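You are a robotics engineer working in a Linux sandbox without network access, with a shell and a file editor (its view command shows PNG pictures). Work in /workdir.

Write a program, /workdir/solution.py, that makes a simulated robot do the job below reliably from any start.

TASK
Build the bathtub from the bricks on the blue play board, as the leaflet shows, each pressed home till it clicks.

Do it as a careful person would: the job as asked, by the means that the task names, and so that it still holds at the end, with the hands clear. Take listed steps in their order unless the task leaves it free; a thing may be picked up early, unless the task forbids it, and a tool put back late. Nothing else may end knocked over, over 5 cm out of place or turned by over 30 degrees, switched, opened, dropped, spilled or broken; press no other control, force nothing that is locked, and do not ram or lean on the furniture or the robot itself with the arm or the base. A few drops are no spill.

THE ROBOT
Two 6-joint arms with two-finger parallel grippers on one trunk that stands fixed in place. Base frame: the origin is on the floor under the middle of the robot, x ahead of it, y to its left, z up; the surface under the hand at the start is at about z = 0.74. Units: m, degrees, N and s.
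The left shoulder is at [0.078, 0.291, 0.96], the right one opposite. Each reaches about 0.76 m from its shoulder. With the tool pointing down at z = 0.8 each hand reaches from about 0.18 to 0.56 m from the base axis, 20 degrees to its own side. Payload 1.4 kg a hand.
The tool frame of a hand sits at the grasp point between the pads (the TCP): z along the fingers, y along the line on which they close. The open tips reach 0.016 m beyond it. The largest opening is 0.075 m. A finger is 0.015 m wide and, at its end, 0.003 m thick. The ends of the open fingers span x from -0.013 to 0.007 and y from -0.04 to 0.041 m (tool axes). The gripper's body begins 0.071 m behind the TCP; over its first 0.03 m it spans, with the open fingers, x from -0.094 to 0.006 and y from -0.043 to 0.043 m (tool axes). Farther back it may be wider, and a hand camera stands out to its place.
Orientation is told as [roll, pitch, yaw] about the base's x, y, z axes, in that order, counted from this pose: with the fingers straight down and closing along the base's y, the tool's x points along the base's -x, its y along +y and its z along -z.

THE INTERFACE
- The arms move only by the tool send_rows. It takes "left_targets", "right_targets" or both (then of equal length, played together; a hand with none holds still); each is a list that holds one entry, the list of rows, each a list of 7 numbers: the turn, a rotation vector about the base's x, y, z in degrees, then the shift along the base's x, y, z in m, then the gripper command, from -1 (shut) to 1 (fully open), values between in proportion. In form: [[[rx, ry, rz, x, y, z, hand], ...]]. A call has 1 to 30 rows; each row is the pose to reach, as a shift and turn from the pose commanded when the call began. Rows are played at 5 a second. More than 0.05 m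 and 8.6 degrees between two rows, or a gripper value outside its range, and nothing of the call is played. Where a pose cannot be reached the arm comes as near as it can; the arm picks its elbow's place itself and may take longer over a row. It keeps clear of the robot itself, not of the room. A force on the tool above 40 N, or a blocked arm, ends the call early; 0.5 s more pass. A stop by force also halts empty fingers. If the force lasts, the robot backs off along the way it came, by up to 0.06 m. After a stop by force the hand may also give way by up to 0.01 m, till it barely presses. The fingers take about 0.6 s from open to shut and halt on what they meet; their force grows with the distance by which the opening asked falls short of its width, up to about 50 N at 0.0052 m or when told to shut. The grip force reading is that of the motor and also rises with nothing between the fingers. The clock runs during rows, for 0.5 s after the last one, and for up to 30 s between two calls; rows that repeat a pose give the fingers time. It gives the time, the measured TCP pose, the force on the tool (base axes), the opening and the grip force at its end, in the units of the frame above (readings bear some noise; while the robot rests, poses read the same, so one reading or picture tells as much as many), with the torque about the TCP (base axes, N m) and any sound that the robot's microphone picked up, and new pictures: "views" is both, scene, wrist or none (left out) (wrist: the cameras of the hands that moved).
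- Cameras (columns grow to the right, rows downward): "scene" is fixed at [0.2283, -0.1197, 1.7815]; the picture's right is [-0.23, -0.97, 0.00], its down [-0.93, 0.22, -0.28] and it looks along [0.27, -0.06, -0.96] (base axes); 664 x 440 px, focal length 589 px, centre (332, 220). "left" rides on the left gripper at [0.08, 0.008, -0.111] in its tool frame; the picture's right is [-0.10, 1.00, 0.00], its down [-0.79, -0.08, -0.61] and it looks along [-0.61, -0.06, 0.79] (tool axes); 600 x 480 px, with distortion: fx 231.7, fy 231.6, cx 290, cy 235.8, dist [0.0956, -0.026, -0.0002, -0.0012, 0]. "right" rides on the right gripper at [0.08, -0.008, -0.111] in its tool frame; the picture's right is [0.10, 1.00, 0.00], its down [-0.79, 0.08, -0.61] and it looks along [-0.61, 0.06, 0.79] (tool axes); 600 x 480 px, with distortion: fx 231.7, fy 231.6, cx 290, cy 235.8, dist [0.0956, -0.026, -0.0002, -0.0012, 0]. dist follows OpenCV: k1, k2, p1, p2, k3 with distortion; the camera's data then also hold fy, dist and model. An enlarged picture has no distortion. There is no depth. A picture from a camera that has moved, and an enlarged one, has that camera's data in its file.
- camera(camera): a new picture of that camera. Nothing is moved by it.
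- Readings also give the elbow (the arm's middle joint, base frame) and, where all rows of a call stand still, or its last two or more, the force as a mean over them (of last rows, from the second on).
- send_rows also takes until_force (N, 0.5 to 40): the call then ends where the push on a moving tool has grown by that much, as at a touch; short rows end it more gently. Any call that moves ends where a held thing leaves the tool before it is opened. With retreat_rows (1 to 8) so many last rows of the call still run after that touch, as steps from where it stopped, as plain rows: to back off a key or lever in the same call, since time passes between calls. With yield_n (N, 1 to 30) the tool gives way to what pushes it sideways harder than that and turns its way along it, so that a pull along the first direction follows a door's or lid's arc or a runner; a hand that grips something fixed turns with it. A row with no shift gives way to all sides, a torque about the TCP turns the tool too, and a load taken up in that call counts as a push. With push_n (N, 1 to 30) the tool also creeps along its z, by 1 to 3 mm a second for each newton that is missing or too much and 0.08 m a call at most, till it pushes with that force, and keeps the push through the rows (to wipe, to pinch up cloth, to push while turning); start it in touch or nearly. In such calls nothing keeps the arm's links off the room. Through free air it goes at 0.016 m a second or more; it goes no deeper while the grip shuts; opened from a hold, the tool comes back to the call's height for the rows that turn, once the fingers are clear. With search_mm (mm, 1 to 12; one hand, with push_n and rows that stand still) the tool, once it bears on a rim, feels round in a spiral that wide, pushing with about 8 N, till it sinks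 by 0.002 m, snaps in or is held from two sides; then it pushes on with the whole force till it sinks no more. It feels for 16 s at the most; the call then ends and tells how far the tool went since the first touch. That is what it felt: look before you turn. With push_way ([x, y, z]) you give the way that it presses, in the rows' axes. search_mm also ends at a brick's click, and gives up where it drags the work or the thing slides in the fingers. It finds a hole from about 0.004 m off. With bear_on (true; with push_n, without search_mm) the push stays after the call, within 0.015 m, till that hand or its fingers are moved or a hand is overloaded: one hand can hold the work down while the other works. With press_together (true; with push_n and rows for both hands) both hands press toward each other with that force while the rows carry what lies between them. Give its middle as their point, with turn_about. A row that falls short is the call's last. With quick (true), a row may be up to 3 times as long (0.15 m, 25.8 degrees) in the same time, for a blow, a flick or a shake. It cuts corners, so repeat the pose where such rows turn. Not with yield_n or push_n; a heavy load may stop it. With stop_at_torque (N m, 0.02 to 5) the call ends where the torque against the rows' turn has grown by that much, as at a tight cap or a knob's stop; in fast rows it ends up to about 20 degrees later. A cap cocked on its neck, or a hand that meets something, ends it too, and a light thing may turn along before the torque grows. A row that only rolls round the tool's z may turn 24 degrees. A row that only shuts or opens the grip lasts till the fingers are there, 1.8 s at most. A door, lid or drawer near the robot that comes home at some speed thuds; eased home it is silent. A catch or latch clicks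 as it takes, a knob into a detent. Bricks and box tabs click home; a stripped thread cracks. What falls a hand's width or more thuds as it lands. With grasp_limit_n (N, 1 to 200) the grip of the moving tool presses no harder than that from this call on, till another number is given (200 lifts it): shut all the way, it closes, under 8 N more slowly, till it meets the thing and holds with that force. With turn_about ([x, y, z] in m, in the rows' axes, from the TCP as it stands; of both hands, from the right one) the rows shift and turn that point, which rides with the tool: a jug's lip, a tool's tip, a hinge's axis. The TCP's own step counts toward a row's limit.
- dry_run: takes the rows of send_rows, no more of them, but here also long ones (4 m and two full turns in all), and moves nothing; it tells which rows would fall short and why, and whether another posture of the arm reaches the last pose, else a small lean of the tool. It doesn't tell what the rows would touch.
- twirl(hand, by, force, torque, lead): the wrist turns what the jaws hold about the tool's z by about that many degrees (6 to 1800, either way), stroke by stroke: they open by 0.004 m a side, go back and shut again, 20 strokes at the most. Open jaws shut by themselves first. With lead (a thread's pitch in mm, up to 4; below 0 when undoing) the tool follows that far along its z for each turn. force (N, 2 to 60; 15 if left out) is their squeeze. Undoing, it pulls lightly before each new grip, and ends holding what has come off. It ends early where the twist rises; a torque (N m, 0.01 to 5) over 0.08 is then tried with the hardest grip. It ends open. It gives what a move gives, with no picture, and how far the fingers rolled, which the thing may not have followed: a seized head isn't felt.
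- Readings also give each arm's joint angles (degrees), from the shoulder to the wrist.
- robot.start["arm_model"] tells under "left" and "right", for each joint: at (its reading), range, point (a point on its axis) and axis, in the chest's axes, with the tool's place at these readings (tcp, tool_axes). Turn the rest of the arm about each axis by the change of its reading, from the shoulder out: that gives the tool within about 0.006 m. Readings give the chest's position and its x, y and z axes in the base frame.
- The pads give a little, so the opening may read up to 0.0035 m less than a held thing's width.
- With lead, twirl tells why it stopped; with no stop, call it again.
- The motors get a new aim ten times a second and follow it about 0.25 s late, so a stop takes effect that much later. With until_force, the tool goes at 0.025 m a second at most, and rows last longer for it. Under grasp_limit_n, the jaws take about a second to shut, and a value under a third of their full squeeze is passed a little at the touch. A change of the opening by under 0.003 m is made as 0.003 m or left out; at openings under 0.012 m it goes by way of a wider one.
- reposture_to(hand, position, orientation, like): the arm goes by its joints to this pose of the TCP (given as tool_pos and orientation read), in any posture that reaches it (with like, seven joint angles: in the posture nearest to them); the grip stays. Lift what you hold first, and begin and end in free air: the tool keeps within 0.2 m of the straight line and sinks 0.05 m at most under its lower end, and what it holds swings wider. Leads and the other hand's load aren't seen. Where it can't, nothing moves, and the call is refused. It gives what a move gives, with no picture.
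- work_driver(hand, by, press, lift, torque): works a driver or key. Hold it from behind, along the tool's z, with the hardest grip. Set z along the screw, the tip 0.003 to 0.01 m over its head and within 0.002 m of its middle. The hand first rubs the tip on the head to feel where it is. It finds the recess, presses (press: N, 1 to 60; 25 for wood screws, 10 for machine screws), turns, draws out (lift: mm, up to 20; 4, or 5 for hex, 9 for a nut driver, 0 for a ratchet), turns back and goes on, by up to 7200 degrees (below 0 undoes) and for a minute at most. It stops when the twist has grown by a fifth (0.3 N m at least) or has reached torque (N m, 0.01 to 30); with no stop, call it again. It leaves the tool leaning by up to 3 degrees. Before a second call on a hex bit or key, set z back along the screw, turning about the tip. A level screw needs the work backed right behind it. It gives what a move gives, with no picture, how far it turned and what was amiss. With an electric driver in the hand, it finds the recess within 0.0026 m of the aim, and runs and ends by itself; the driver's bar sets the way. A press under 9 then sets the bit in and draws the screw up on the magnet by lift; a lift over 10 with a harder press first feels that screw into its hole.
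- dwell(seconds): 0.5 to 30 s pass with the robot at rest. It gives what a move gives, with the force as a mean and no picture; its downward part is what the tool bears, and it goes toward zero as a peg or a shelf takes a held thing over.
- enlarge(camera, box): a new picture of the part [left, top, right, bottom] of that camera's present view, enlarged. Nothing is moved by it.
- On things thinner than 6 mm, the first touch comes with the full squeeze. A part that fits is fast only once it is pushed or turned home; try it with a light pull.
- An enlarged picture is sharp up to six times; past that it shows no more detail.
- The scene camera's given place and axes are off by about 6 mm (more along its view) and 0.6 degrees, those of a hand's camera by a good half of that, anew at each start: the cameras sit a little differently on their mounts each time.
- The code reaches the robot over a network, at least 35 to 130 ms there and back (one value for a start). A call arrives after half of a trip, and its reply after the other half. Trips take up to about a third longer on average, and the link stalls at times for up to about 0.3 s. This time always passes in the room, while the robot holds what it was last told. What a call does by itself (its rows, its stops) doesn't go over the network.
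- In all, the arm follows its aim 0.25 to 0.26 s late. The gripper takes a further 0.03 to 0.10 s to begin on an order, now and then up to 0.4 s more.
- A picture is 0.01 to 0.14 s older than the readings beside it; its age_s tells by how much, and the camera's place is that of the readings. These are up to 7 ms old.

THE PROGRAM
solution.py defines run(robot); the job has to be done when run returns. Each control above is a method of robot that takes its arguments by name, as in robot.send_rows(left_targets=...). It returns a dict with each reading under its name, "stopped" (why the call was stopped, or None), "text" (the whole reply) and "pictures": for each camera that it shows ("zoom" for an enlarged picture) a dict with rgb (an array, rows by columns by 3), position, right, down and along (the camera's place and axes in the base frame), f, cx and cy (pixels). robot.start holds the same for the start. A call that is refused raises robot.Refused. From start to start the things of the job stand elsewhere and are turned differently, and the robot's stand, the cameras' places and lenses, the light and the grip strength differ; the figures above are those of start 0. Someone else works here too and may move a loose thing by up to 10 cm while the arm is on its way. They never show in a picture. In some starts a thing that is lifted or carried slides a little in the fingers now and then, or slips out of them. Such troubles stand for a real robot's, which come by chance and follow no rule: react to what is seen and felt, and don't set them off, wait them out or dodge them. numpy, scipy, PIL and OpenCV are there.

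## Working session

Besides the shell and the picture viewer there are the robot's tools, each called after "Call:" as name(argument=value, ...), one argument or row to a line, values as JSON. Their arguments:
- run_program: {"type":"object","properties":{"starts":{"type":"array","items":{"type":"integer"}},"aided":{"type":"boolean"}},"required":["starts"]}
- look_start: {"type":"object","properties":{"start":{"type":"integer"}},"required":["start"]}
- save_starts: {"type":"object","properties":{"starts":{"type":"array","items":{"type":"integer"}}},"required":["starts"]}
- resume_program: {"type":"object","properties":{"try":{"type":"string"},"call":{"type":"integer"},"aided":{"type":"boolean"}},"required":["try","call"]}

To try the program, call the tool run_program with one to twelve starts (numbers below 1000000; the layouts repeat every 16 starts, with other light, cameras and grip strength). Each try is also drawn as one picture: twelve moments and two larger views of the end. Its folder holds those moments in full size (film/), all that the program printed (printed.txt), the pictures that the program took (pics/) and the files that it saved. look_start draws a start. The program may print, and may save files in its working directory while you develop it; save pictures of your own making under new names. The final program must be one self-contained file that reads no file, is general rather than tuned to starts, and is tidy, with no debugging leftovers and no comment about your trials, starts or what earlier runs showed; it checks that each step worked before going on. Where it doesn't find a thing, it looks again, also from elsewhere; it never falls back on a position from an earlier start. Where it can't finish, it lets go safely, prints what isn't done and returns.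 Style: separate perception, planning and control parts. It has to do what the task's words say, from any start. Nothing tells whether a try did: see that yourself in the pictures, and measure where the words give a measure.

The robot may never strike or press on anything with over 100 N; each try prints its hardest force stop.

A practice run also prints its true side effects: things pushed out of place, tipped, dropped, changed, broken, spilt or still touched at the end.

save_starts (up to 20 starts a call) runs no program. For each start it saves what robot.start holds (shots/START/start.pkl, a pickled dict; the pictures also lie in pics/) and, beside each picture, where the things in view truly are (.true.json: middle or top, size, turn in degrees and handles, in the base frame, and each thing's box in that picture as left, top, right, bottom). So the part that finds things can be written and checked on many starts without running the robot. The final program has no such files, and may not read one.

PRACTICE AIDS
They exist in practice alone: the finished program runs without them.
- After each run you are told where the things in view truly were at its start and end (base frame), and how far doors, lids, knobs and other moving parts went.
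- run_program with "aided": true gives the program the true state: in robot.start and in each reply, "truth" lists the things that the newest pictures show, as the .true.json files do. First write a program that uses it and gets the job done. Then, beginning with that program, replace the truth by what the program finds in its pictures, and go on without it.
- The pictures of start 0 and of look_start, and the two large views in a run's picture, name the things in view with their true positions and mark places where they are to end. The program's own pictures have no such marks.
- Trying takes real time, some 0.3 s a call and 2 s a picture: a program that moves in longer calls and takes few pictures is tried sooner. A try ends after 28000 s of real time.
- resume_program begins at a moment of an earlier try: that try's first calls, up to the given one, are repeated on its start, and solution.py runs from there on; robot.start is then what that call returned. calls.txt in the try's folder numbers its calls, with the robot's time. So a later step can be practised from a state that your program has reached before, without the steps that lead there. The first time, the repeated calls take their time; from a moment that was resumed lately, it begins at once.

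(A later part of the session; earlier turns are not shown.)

View /workdir/pics/m0.png

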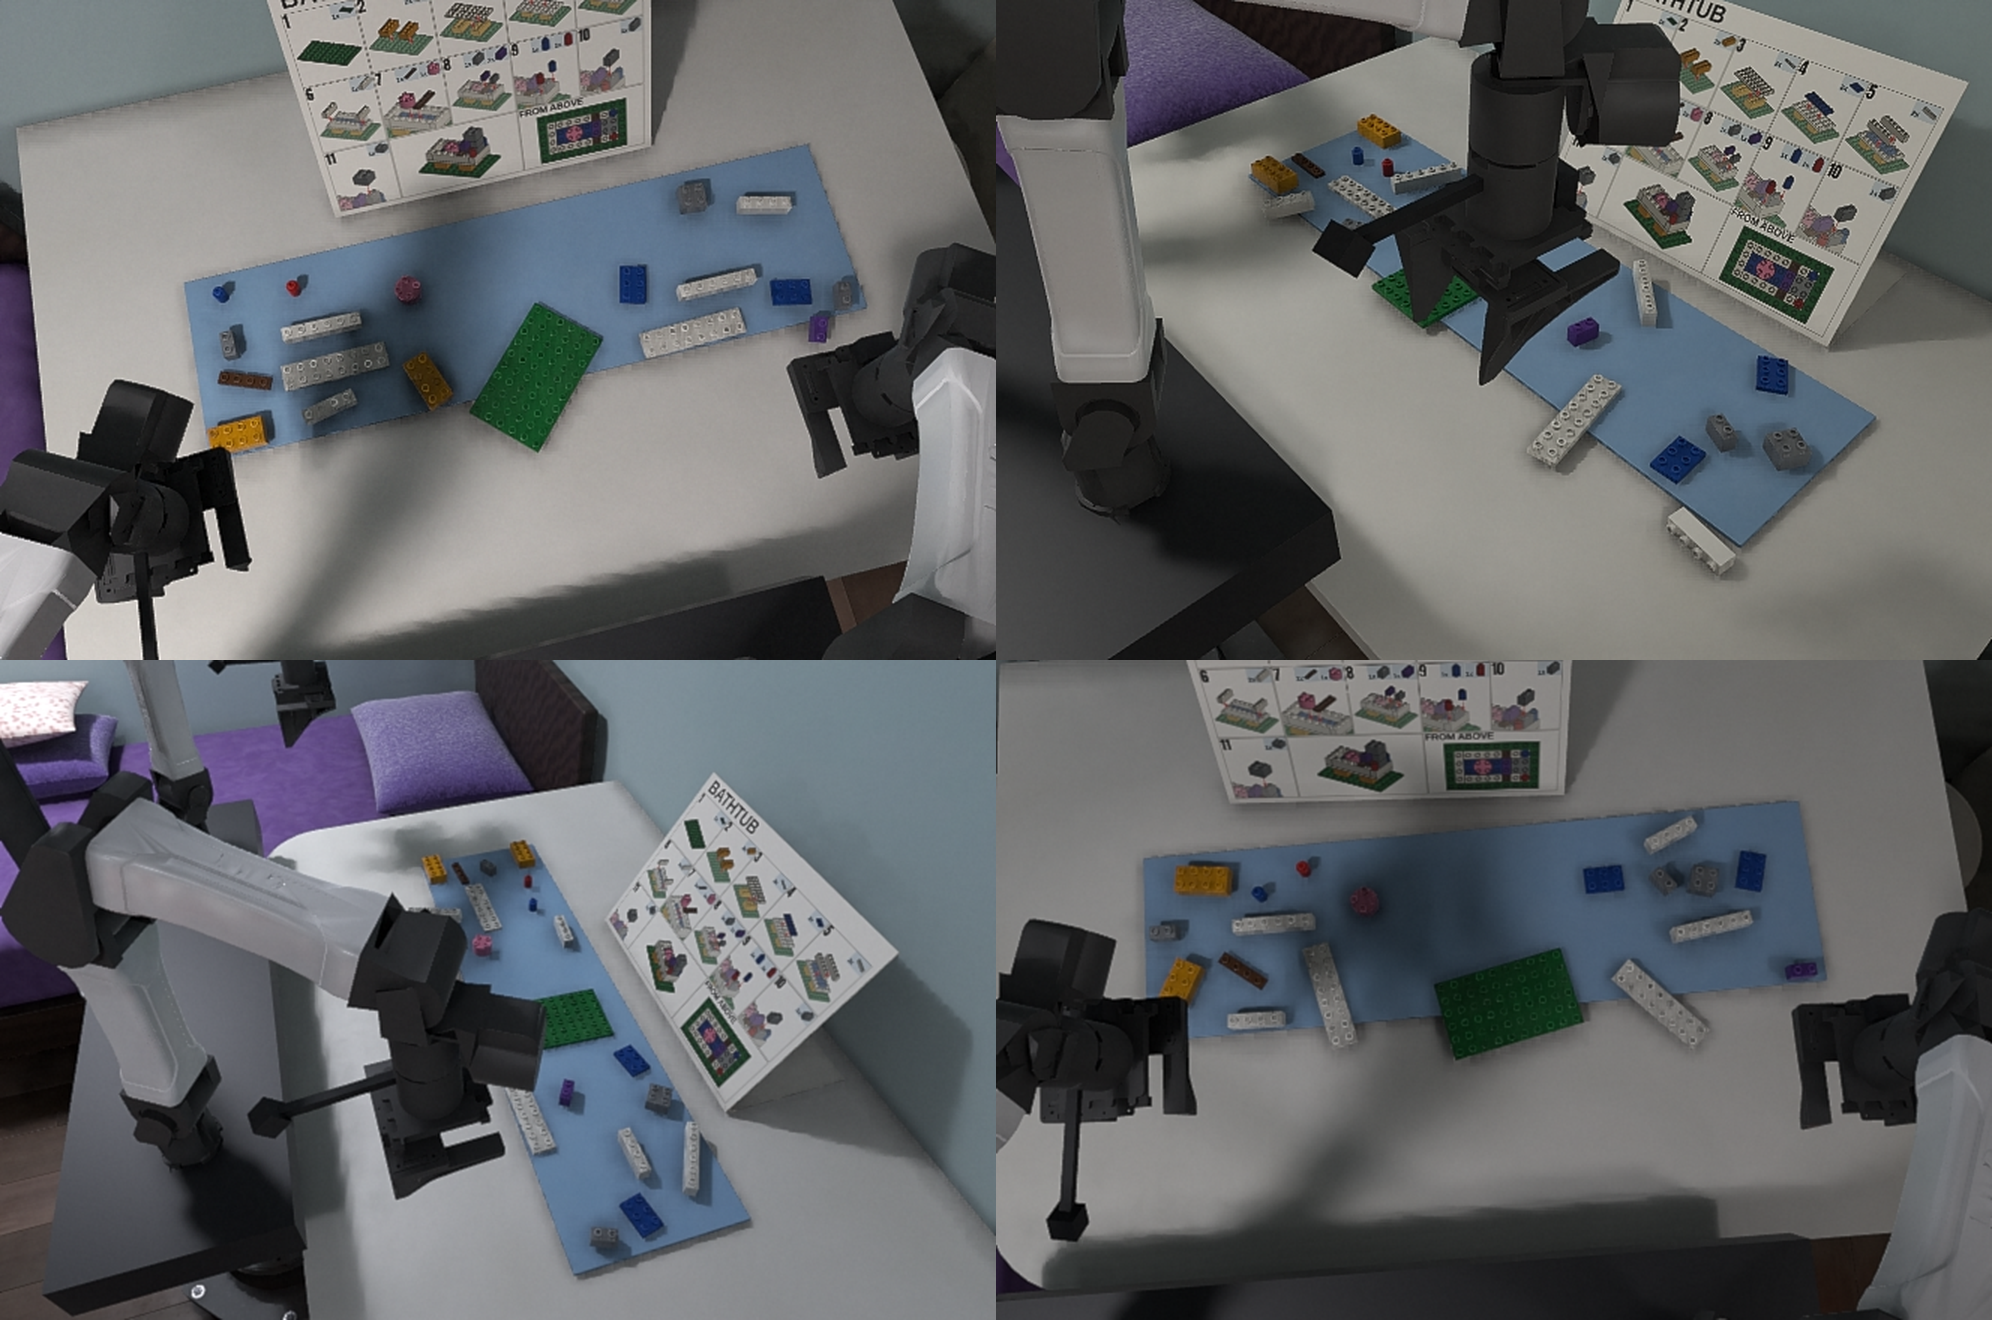

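View /workdir/pics/m1.png

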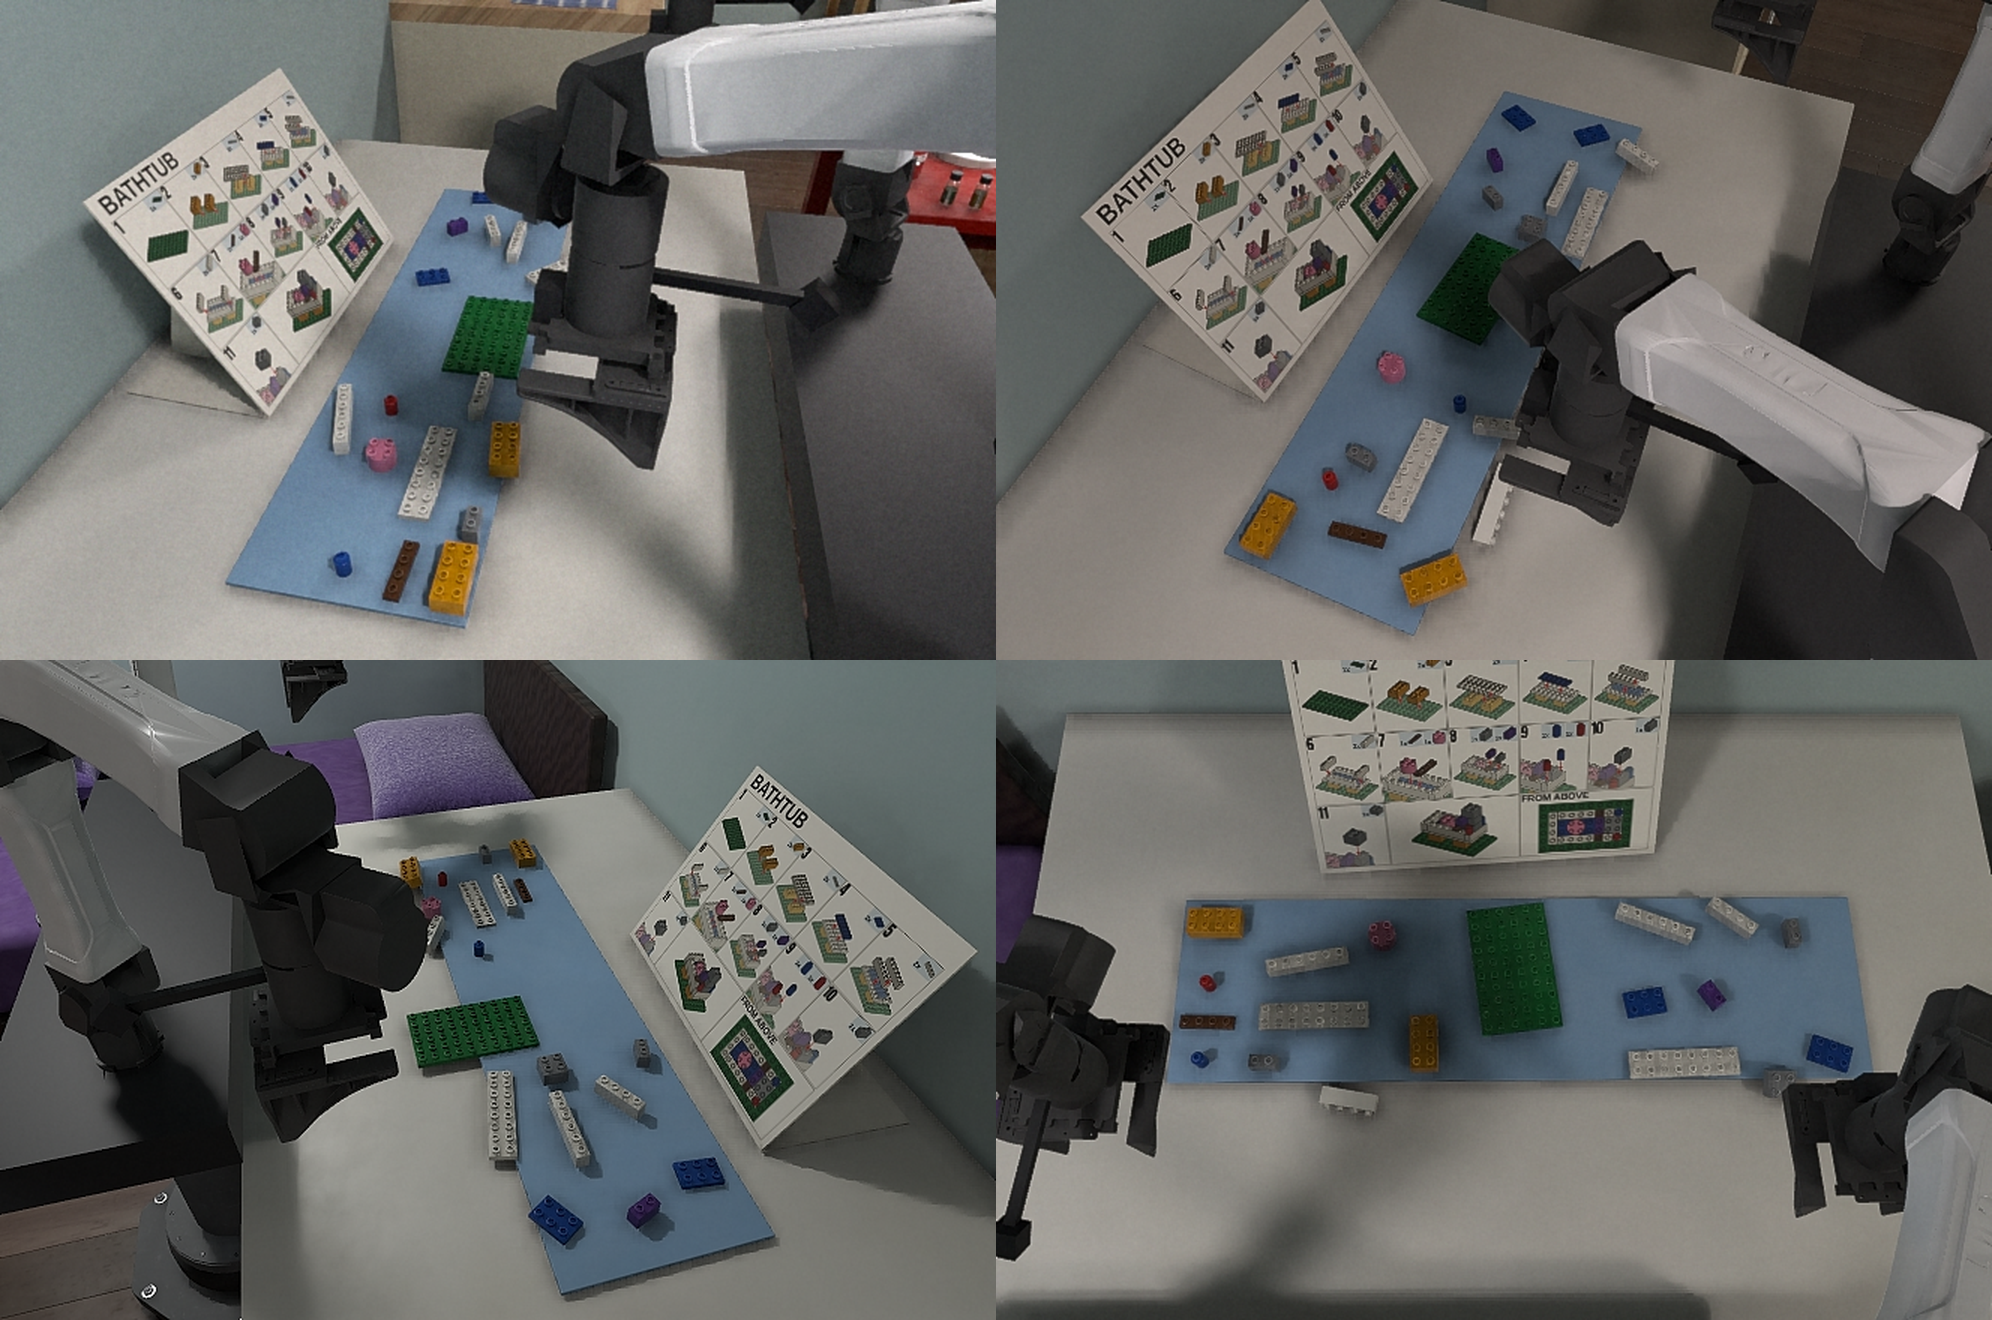

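View /workdir/pics/m2.png

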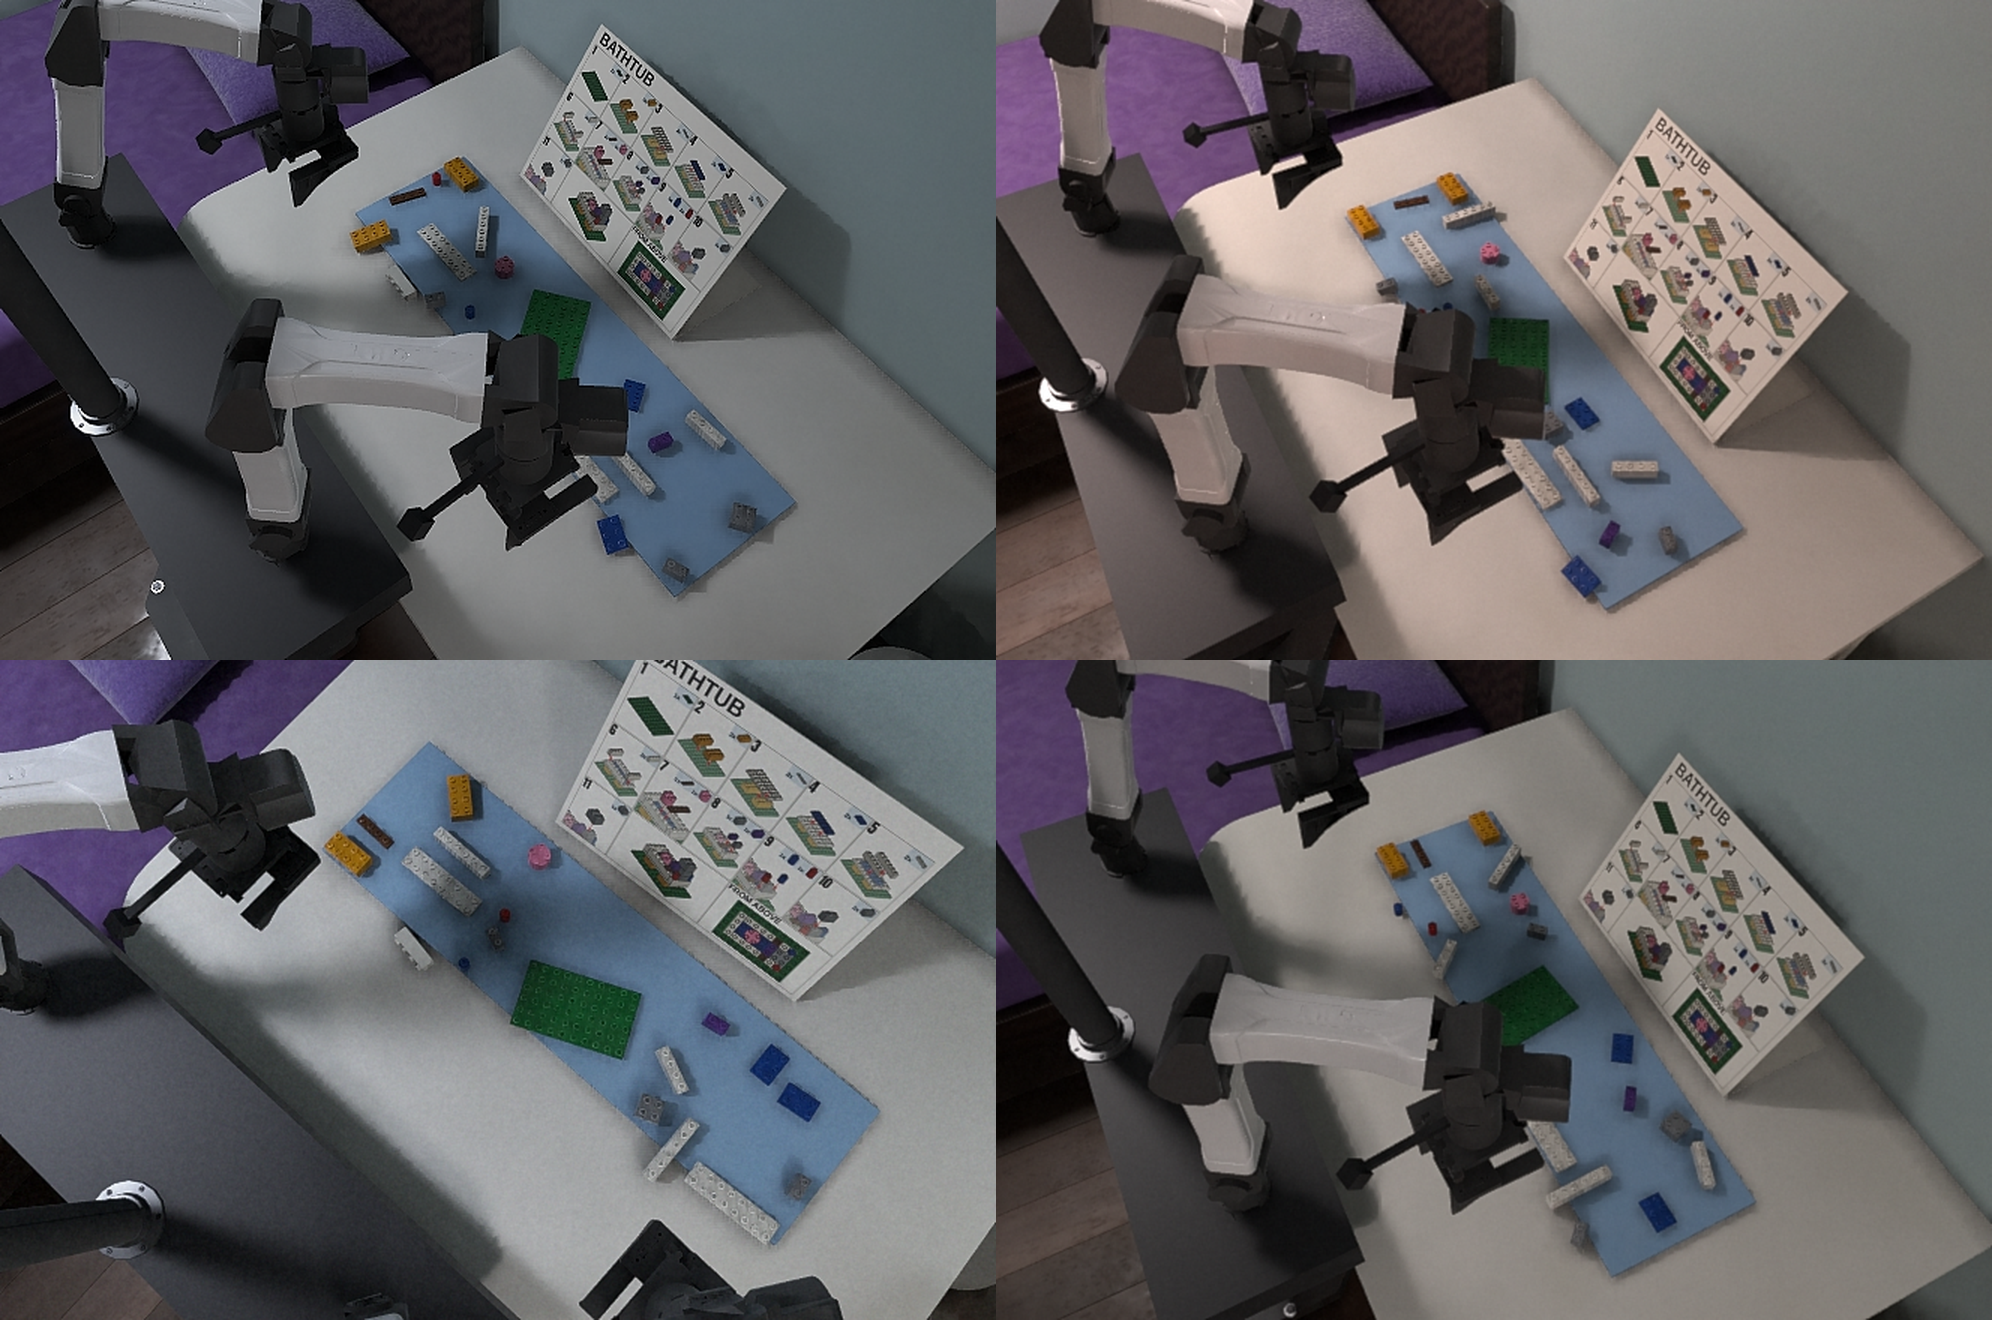

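View /workdir/pics/m3.png

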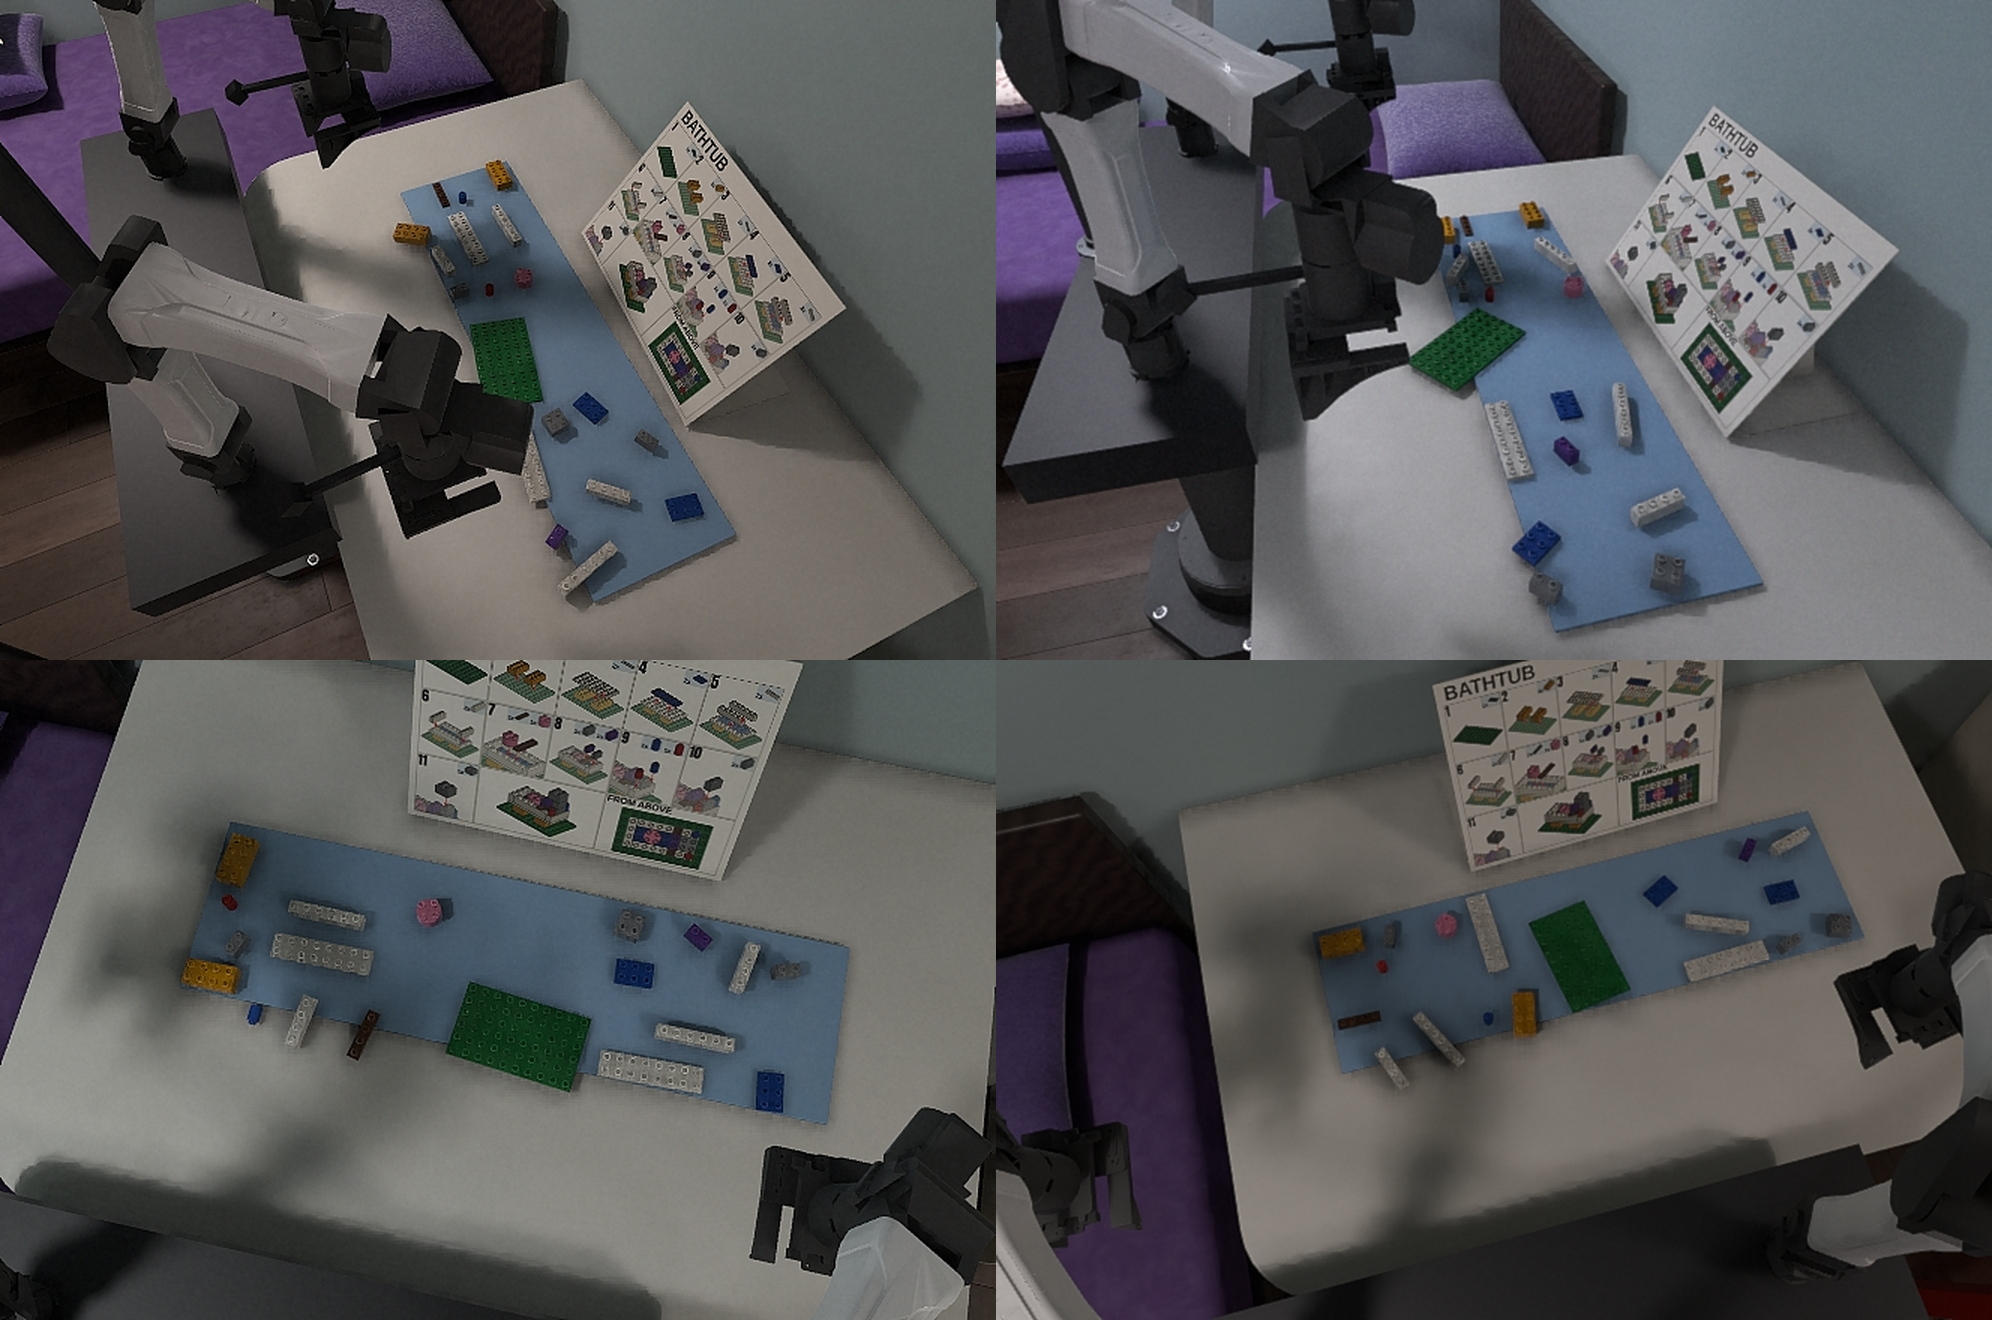

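```bash
cd /workdir; cat > /tmp/t.py <<'E'
import json
for s in range(16):
    al={}
    for c in ['scene','left','right']:
        for t in json.load(open(f'shots/{s}/pics/000_{c}.true.json'))['things']:
            al[(t['name'],tuple(t['centre']))]=t
    print('start',s,len(al))
    for t in al.values():
        if t['tilt']>0 or t['name'].startswith('green') or (s==0): print('   ',t['name'],t['centre'],t['yaw'],t['tilt'],t['foot_top_z'], t['size'] if s==0 else '')
E
python3 /tmp/t.py
```

```text
start 0 16
    green base plate [0.455, -0.21, 0.753] -44.0 0 [0.747, 0.758] [0.16, 0.096, 0.011]
    yellow two-by-four brick [0.478, -0.082, 0.759] -160.0 0 [0.747, 0.771] [0.064, 0.032, 0.023]
    yellow two-by-four brick [0.464, 0.15, 0.759] -89.0 0 [0.747, 0.771] [0.064, 0.032, 0.023]
    white two-by-eight building plate [0.463, -0.408, 0.753] -88.0 0 [0.747, 0.758] [0.128, 0.032, 0.011]
    white two-by-eight building plate [0.523, 0.024, 0.753] 91.0 0 [0.747, 0.758] [0.128, 0.032, 0.011]
    blue two-by-three building plate [0.485, -0.542, 0.753] 78.0 0 [0.747, 0.758] [0.048, 0.032, 0.011]
    blue two-by-three building plate [0.54, -0.354, 0.753] 165.0 0 [0.747, 0.758] [0.048, 0.032, 0.011]
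    white one-by-six brick [0.514, -0.453, 0.759] 90.0 0 [0.747, 0.771] [0.096, 0.016, 0.023]
    white one-by-six brick [0.573, 0.029, 0.759] -91.0 0 [0.747, 0.771] [0.096, 0.016, 0.023]
    white one-by-four brick [0.602, -0.543, 0.759] 77.0 0 [0.747, 0.771] [0.064, 0.016, 0.023]
    white one-by-four brick [0.474, 0.039, 0.759] 102.0 0 [0.747, 0.771] [0.064, 0.016, 0.023]
    pink round brick [0.595, -0.082, 0.759] 48.0 0 [0.747, 0.771] [0.032, 0.032, 0.023]
    brown one-by-four building plate [0.531, 0.133, 0.753] 70.0 0 [0.747, 0.758] [0.064, 0.016, 0.011]
    purple one-by-two brick [0.43, -0.557, 0.756] -18.0 17 [0.74, 0.772] [0.032, 0.016, 0.023]
    grey one-by-two brick [0.464, -0.599, 0.759] -14.0 0 [0.747, 0.771] [0.032, 0.016, 0.023]
    red round brick [0.631, 0.055, 0.759] -1.0 0 [0.747, 0.771] [0.016, 0.016, 0.023]
start 1 16
    green base plate [0.5, -0.173, 0.753] -1.0 0 [0.747, 0.758] 
    white one-by-four brick [0.42, -0.602, 0.748] -97.0 90 [0.74, 0.756] 
    white one-by-four brick [0.438, 0.077, 0.758] -35.0 12 [0.74, 0.776] 
start 2 16
    green base plate [0.553, -0.166, 0.753] 177.0 0 [0.747, 0.758] 
    white one-by-six brick [0.434, 0.124, 0.758] -28.0 8 [0.74, 0.776] 
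start 3 16
    green base plate [0.446, -0.147, 0.753] -78.0 0 [0.747, 0.758] 
    white two-by-eight building plate [0.432, -0.328, 0.752] -136.0 6 [0.74, 0.763] 
start 4 16
    green base plate [0.507, -0.221, 0.753] 91.0 0 [0.747, 0.758] 
    white two-by-eight building plate [0.435, -0.401, 0.752] 53.0 7 [0.74, 0.763] 
start 5 16
    green base plate [0.558, -0.147, 0.753] 84.0 0 [0.747, 0.758] 
    white one-by-six brick [0.42, 0.128, 0.748] 95.0 90 [0.74, 0.756] 
    white one-by-four brick [0.432, -0.456, 0.757] 163.0 10 [0.74, 0.774] 
start 6 16
    green base plate [0.446, -0.262, 0.753] -1.0 0 [0.747, 0.758] 
    yellow two-by-four brick [0.435, 0.14, 0.757] 85.0 17 [0.74, 0.773] 
    white one-by-four brick [0.437, -0.046, 0.758] 59.0 15 [0.74, 0.775] 
start 7 16
    green base plate [0.579, -0.161, 0.753] 7.0 0 [0.747, 0.758] 
    white one-by-four brick [0.418, 0.03, 0.748] 80.0 90 [0.74, 0.756] 
start 8 16
    green base plate [0.562, -0.21, 0.753] -141.0 0 [0.747, 0.758] 
    yellow two-by-four brick [0.437, 0.122, 0.758] -16.0 11 [0.74, 0.776] 
    blue two-by-three building plate [0.432, -0.516, 0.75] 69.0 12 [0.74, 0.76] 
    white one-by-four brick [0.426, 0.016, 0.748] -92.0 90 [0.74, 0.756] 
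start 9 16
    green base plate [0.552, -0.187, 0.753] -121.0 0 [0.747, 0.758] 
    blue two-by-three building plate [0.448, -0.533, 0.751] 99.0 20 [0.74, 0.763] 
start 10 16
    green base plate [0.508, -0.229, 0.753] 113.0 0 [0.747, 0.758] 
    white one-by-four brick [0.425, -0.003, 0.748] -100.0 90 [0.74, 0.756] 
start 11 16
    green base plate [0.524, -0.163, 0.753] -172.0 0 [0.747, 0.758] 
    grey one-by-two brick [0.433, -0.514, 0.756] 45.0 17 [0.74, 0.772] 
start 12 16
    green base plate [0.482, -0.245, 0.753] 77.0 0 [0.747, 0.758] 
    yellow two-by-four brick [0.43, 0.071, 0.757] 142.0 9 [0.74, 0.774] 
    purple one-by-two brick [0.435, -0.534, 0.757] 30.0 18 [0.74, 0.773] 
start 13 16
    green base plate [0.448, -0.236, 0.753] 38.0 0 [0.747, 0.758] 
start 14 16
    green base plate [0.472, -0.141, 0.753] 84.0 0 [0.747, 0.758] 
    white one-by-four brick [0.433, 0.126, 0.757] -10.0 10 [0.74, 0.774] 
    brown one-by-four building plate [0.433, 0.048, 0.751] 166.0 10 [0.74, 0.762] 
start 15 16
    green base plate [0.534, -0.182, 0.753] 9.0 0 [0.747, 0.758] 
    white one-by-four brick [0.432, 0.129, 0.757] -158.0 10 [0.74, 0.774] 
```

```bash
cd /workdir; cat > solution.py <<'E'
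import numpy as np
from PIL import Image
def run(robot):
    print(dir(robot))
    for i,b in enumerate([[285,0,490,145],[285,0,395,75],[380,0,490,70],[290,55,400,145],[385,45,490,130]]):
        r=robot.enlarge(camera='scene',box=b)
        print(r['text'], r['pictures']['zoom']['rgb'].shape, {k:v for k,v in r['pictures']['zoom'].items() if k!='rgb'})
E
```

```text
(no output)
```

Call:
run_program(
  starts=[15],
)

```text
start 15: the program ran to its end; ended at 0 s after 5 calls; force stops 0; side effects: none; picture: runs/003_start15/film.png
truly, at the start (base frame, m): green base plate middle [0.534, -0.182, 0.753], turned 9.0 degrees; yellow two-by-four brick middle [0.641, 0.162, 0.759], turned -90.0 degrees; yellow two-by-four brick middle [0.463, -0.076, 0.759], turned -12.0 degrees; white two-by-eight building plate middle [0.47, -0.396, 0.753], turned -87.0 degrees; white two-by-eight building plate middle [0.606, -0.057, 0.753], turned -178.0 degrees; blue two-by-three building plate middle [0.556, -0.519, 0.753], turned -91.0 degrees; blue two-by-three building plate middle [0.605, -0.337, 0.753], turned 118.0 degrees; white one-by-six brick middle [0.528, -0.398, 0.759], turned 68.0 degrees; white one-by-six brick middle [0.457, 0.054, 0.759], turned -152.0 degrees; white one-by-four brick middle [0.634, -0.559, 0.759], turned -75.0 degrees; white one-by-four brick middle [0.432, 0.129, 0.757], turned -158.0 degrees; pink round brick middle [0.629, 0.002, 0.759], turned -48.0 degrees; brown one-by-four building plate middle [0.517, 0.161, 0.753], turned 89.0 degrees; purple one-by-two brick middle [0.637, -0.49, 0.759], turned -39.0 degrees; grey one-by-two brick middle [0.47, -0.495, 0.759], turned -74.0 degrees; red round brick middle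 [0.589, 0.11, 0.759], turned -105.0 degrees
truly, at the end (base frame, m): green base plate middle [0.534, -0.182, 0.753], turned 9.0 degrees; yellow two-by-four brick middle [0.641, 0.162, 0.759], turned -90.0 degrees; yellow two-by-four brick middle [0.463, -0.076, 0.759], turned -12.0 degrees; white two-by-eight building plate middle [0.47, -0.396, 0.753], turned -87.0 degrees; white two-by-eight building plate middle [0.606, -0.057, 0.753], turned -178.0 degrees; blue two-by-three building plate middle [0.556, -0.519, 0.753], turned -91.0 degrees; blue two-by-three building plate middle [0.605, -0.337, 0.753], turned 118.0 degrees; white one-by-six brick middle [0.528, -0.398, 0.759], turned 68.0 degrees; white one-by-six brick middle [0.457, 0.054, 0.759], turned -152.0 degrees; white one-by-four brick middle [0.634, -0.559, 0.759], turned -75.0 degrees; white one-by-four brick middle [0.432, 0.129, 0.757], turned -158.0 degrees; pink round brick middle [0.629, 0.002, 0.759], turned -48.0 degrees; brown one-by-four building plate middle [0.517, 0.161, 0.753], turned 89.0 degrees; purple one-by-two brick middle [0.637, -0.49, 0.759], turned -39.0 degrees; grey one-by-two brick middle [0.47, -0.495, 0.759], turned -74.0 degrees; red round brick middle [0.589, 0.11, 0.759], turned -105.0 degrees
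['Refused', '__class__', '__delattr__', '__dict__', '__dir__', '__doc__', '__eq__', '__firstlineno__', '__format__', '__ge__', '__getattr__', '__getattribute__', '__getstate__', '__gt__', '__hash__', '__init__', '__init_subclass__', '__le__', '__lt__', '__module__', '__ne__', '__new__', '__reduce__', '__reduce_ex__', '__repr__', '__setattr__', '__sizeof__', '__static_attributes__', '__str__', '__subclasshook__', '__weakref__', '_answer', '_n', 'start']
3.03 times; it has an f, cx and cy of its own (440, 664, 3) {'position': array([0.1582, 0.0422, 1.8799]), 'right': array([-0.2493, -0.9684,  0.    ]), 'down': array([-0.919 ,  0.2366, -0.3152]), 'along': array([ 0.3053, -0.0786, -0.949 ]), 'f': 1599.5, 'cx': 163.6, 'cy': 667.6, 'age_s': 0.089}
5.87 times; it has an f, cx and cy of its own (440, 664, 3) {'position': array([0.1582, 0.0422, 1.8799]), 'right': array([-0.2493, -0.9684,  0.    ]), 'down': array([-0.919 ,  0.2366, -0.3152]), 'along': array([ 0.3053, -0.0786, -0.949 ]), 'f': 3092.3, 'cx': 285.1, 'cy': 1290.7, 'age_s': 0.092}
6.04 times; it has an f, cx and cy of its own (440, 664, 3) {'position': array([0.1582, 0.0422, 1.8799]), 'right': array([-0.2493, -0.9684,  0.    ]), 'down': array([-0.919 ,  0.2366, -0.3152]), 'along': array([ 0.3053, -0.0786, -0.949 ]), 'f': 3181.7, 'cx': -289.7, 'cy': 1328.0, 'age_s': 0.106}
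4.89 times; it has an f, cx and cy of its own (440, 664, 3) {'position': array([0.1582, 0.0422, 1.8799]), 'right': array([-0.2493, -0.9684,  0.    ]), 'down': array([-0.919 ,  0.2366, -0.3152]), 'along': array([ 0.3053, -0.0786, -0.949 ]), 'f': 2576.9, 'cx': 268.4, 'cy': 806.7, 'age_s': 0.099}
5.18 times; it has an f, cx and cy of its own (440, 664, 3) {'position': array([0.1582, 0.0422, 1.8799]), 'right': array([-0.2493, -0.9684,  0.    ]), 'down': array([-0.919 ,  0.2366, -0.3152]), 'along': array([ 0.3053, -0.0786, -0.949 ]), 'f': 2728.5, 'cx': -214.1, 'cy': 905.9, 'age_s': 0.103}
```

```bash
cd /workdir; ls -R runs/003_start15; cat runs/003_start15/calls.txt; python3 -c "
from PIL import Image
import numpy as np,glob
f=sorted(glob.glob('runs/003_start15/pics/*zoom*.png'))
print(f)
ims=[np.array(Image.open(x).convert('RGB').resize((996,660),Image.LANCZOS)) for x in f[1:5]]
a=np.vstack([np.hstack(ims[:2]),np.hstack(ims[2:])]).astype(float)
Image.fromarray(np.clip(a*1.7,0,255).astype('uint8')).save('pics/leaf.png')
"
```

```text
runs/003_start15:
calls.txt
film
film.png
pics
printed.txt
solution.py

runs/003_start15/film:
00_0s.png
01_0s.png
02_0s.png
03_0s.png
04_0s.png
05_0s.png
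06_0s.png
07_0s.png
08_0s.png
09_0s.png
10_0s.png
11_0s.png

runs/003_start15/pics:
000_left.json
000_left.png
000_right.json
000_right.png
000_scene.json
000_scene.png
001_zoom.json
001_zoom.png
002_zoom.json
002_zoom.png
003_zoom.json
003_zoom.png
004_zoom.json
004_zoom.png
005_zoom.json
005_zoom.png
1 0.1 s enlarge
2 0.1 s enlarge
3 0.2 s enlarge
4 0.3 s enlarge
5 0.4 s enlarge
['runs/003_start15/pics/001_zoom.png', 'runs/003_start15/pics/002_zoom.png', 'runs/003_start15/pics/003_zoom.png', 'runs/003_start15/pics/004_zoom.png', 'runs/003_start15/pics/005_zoom.png']
```

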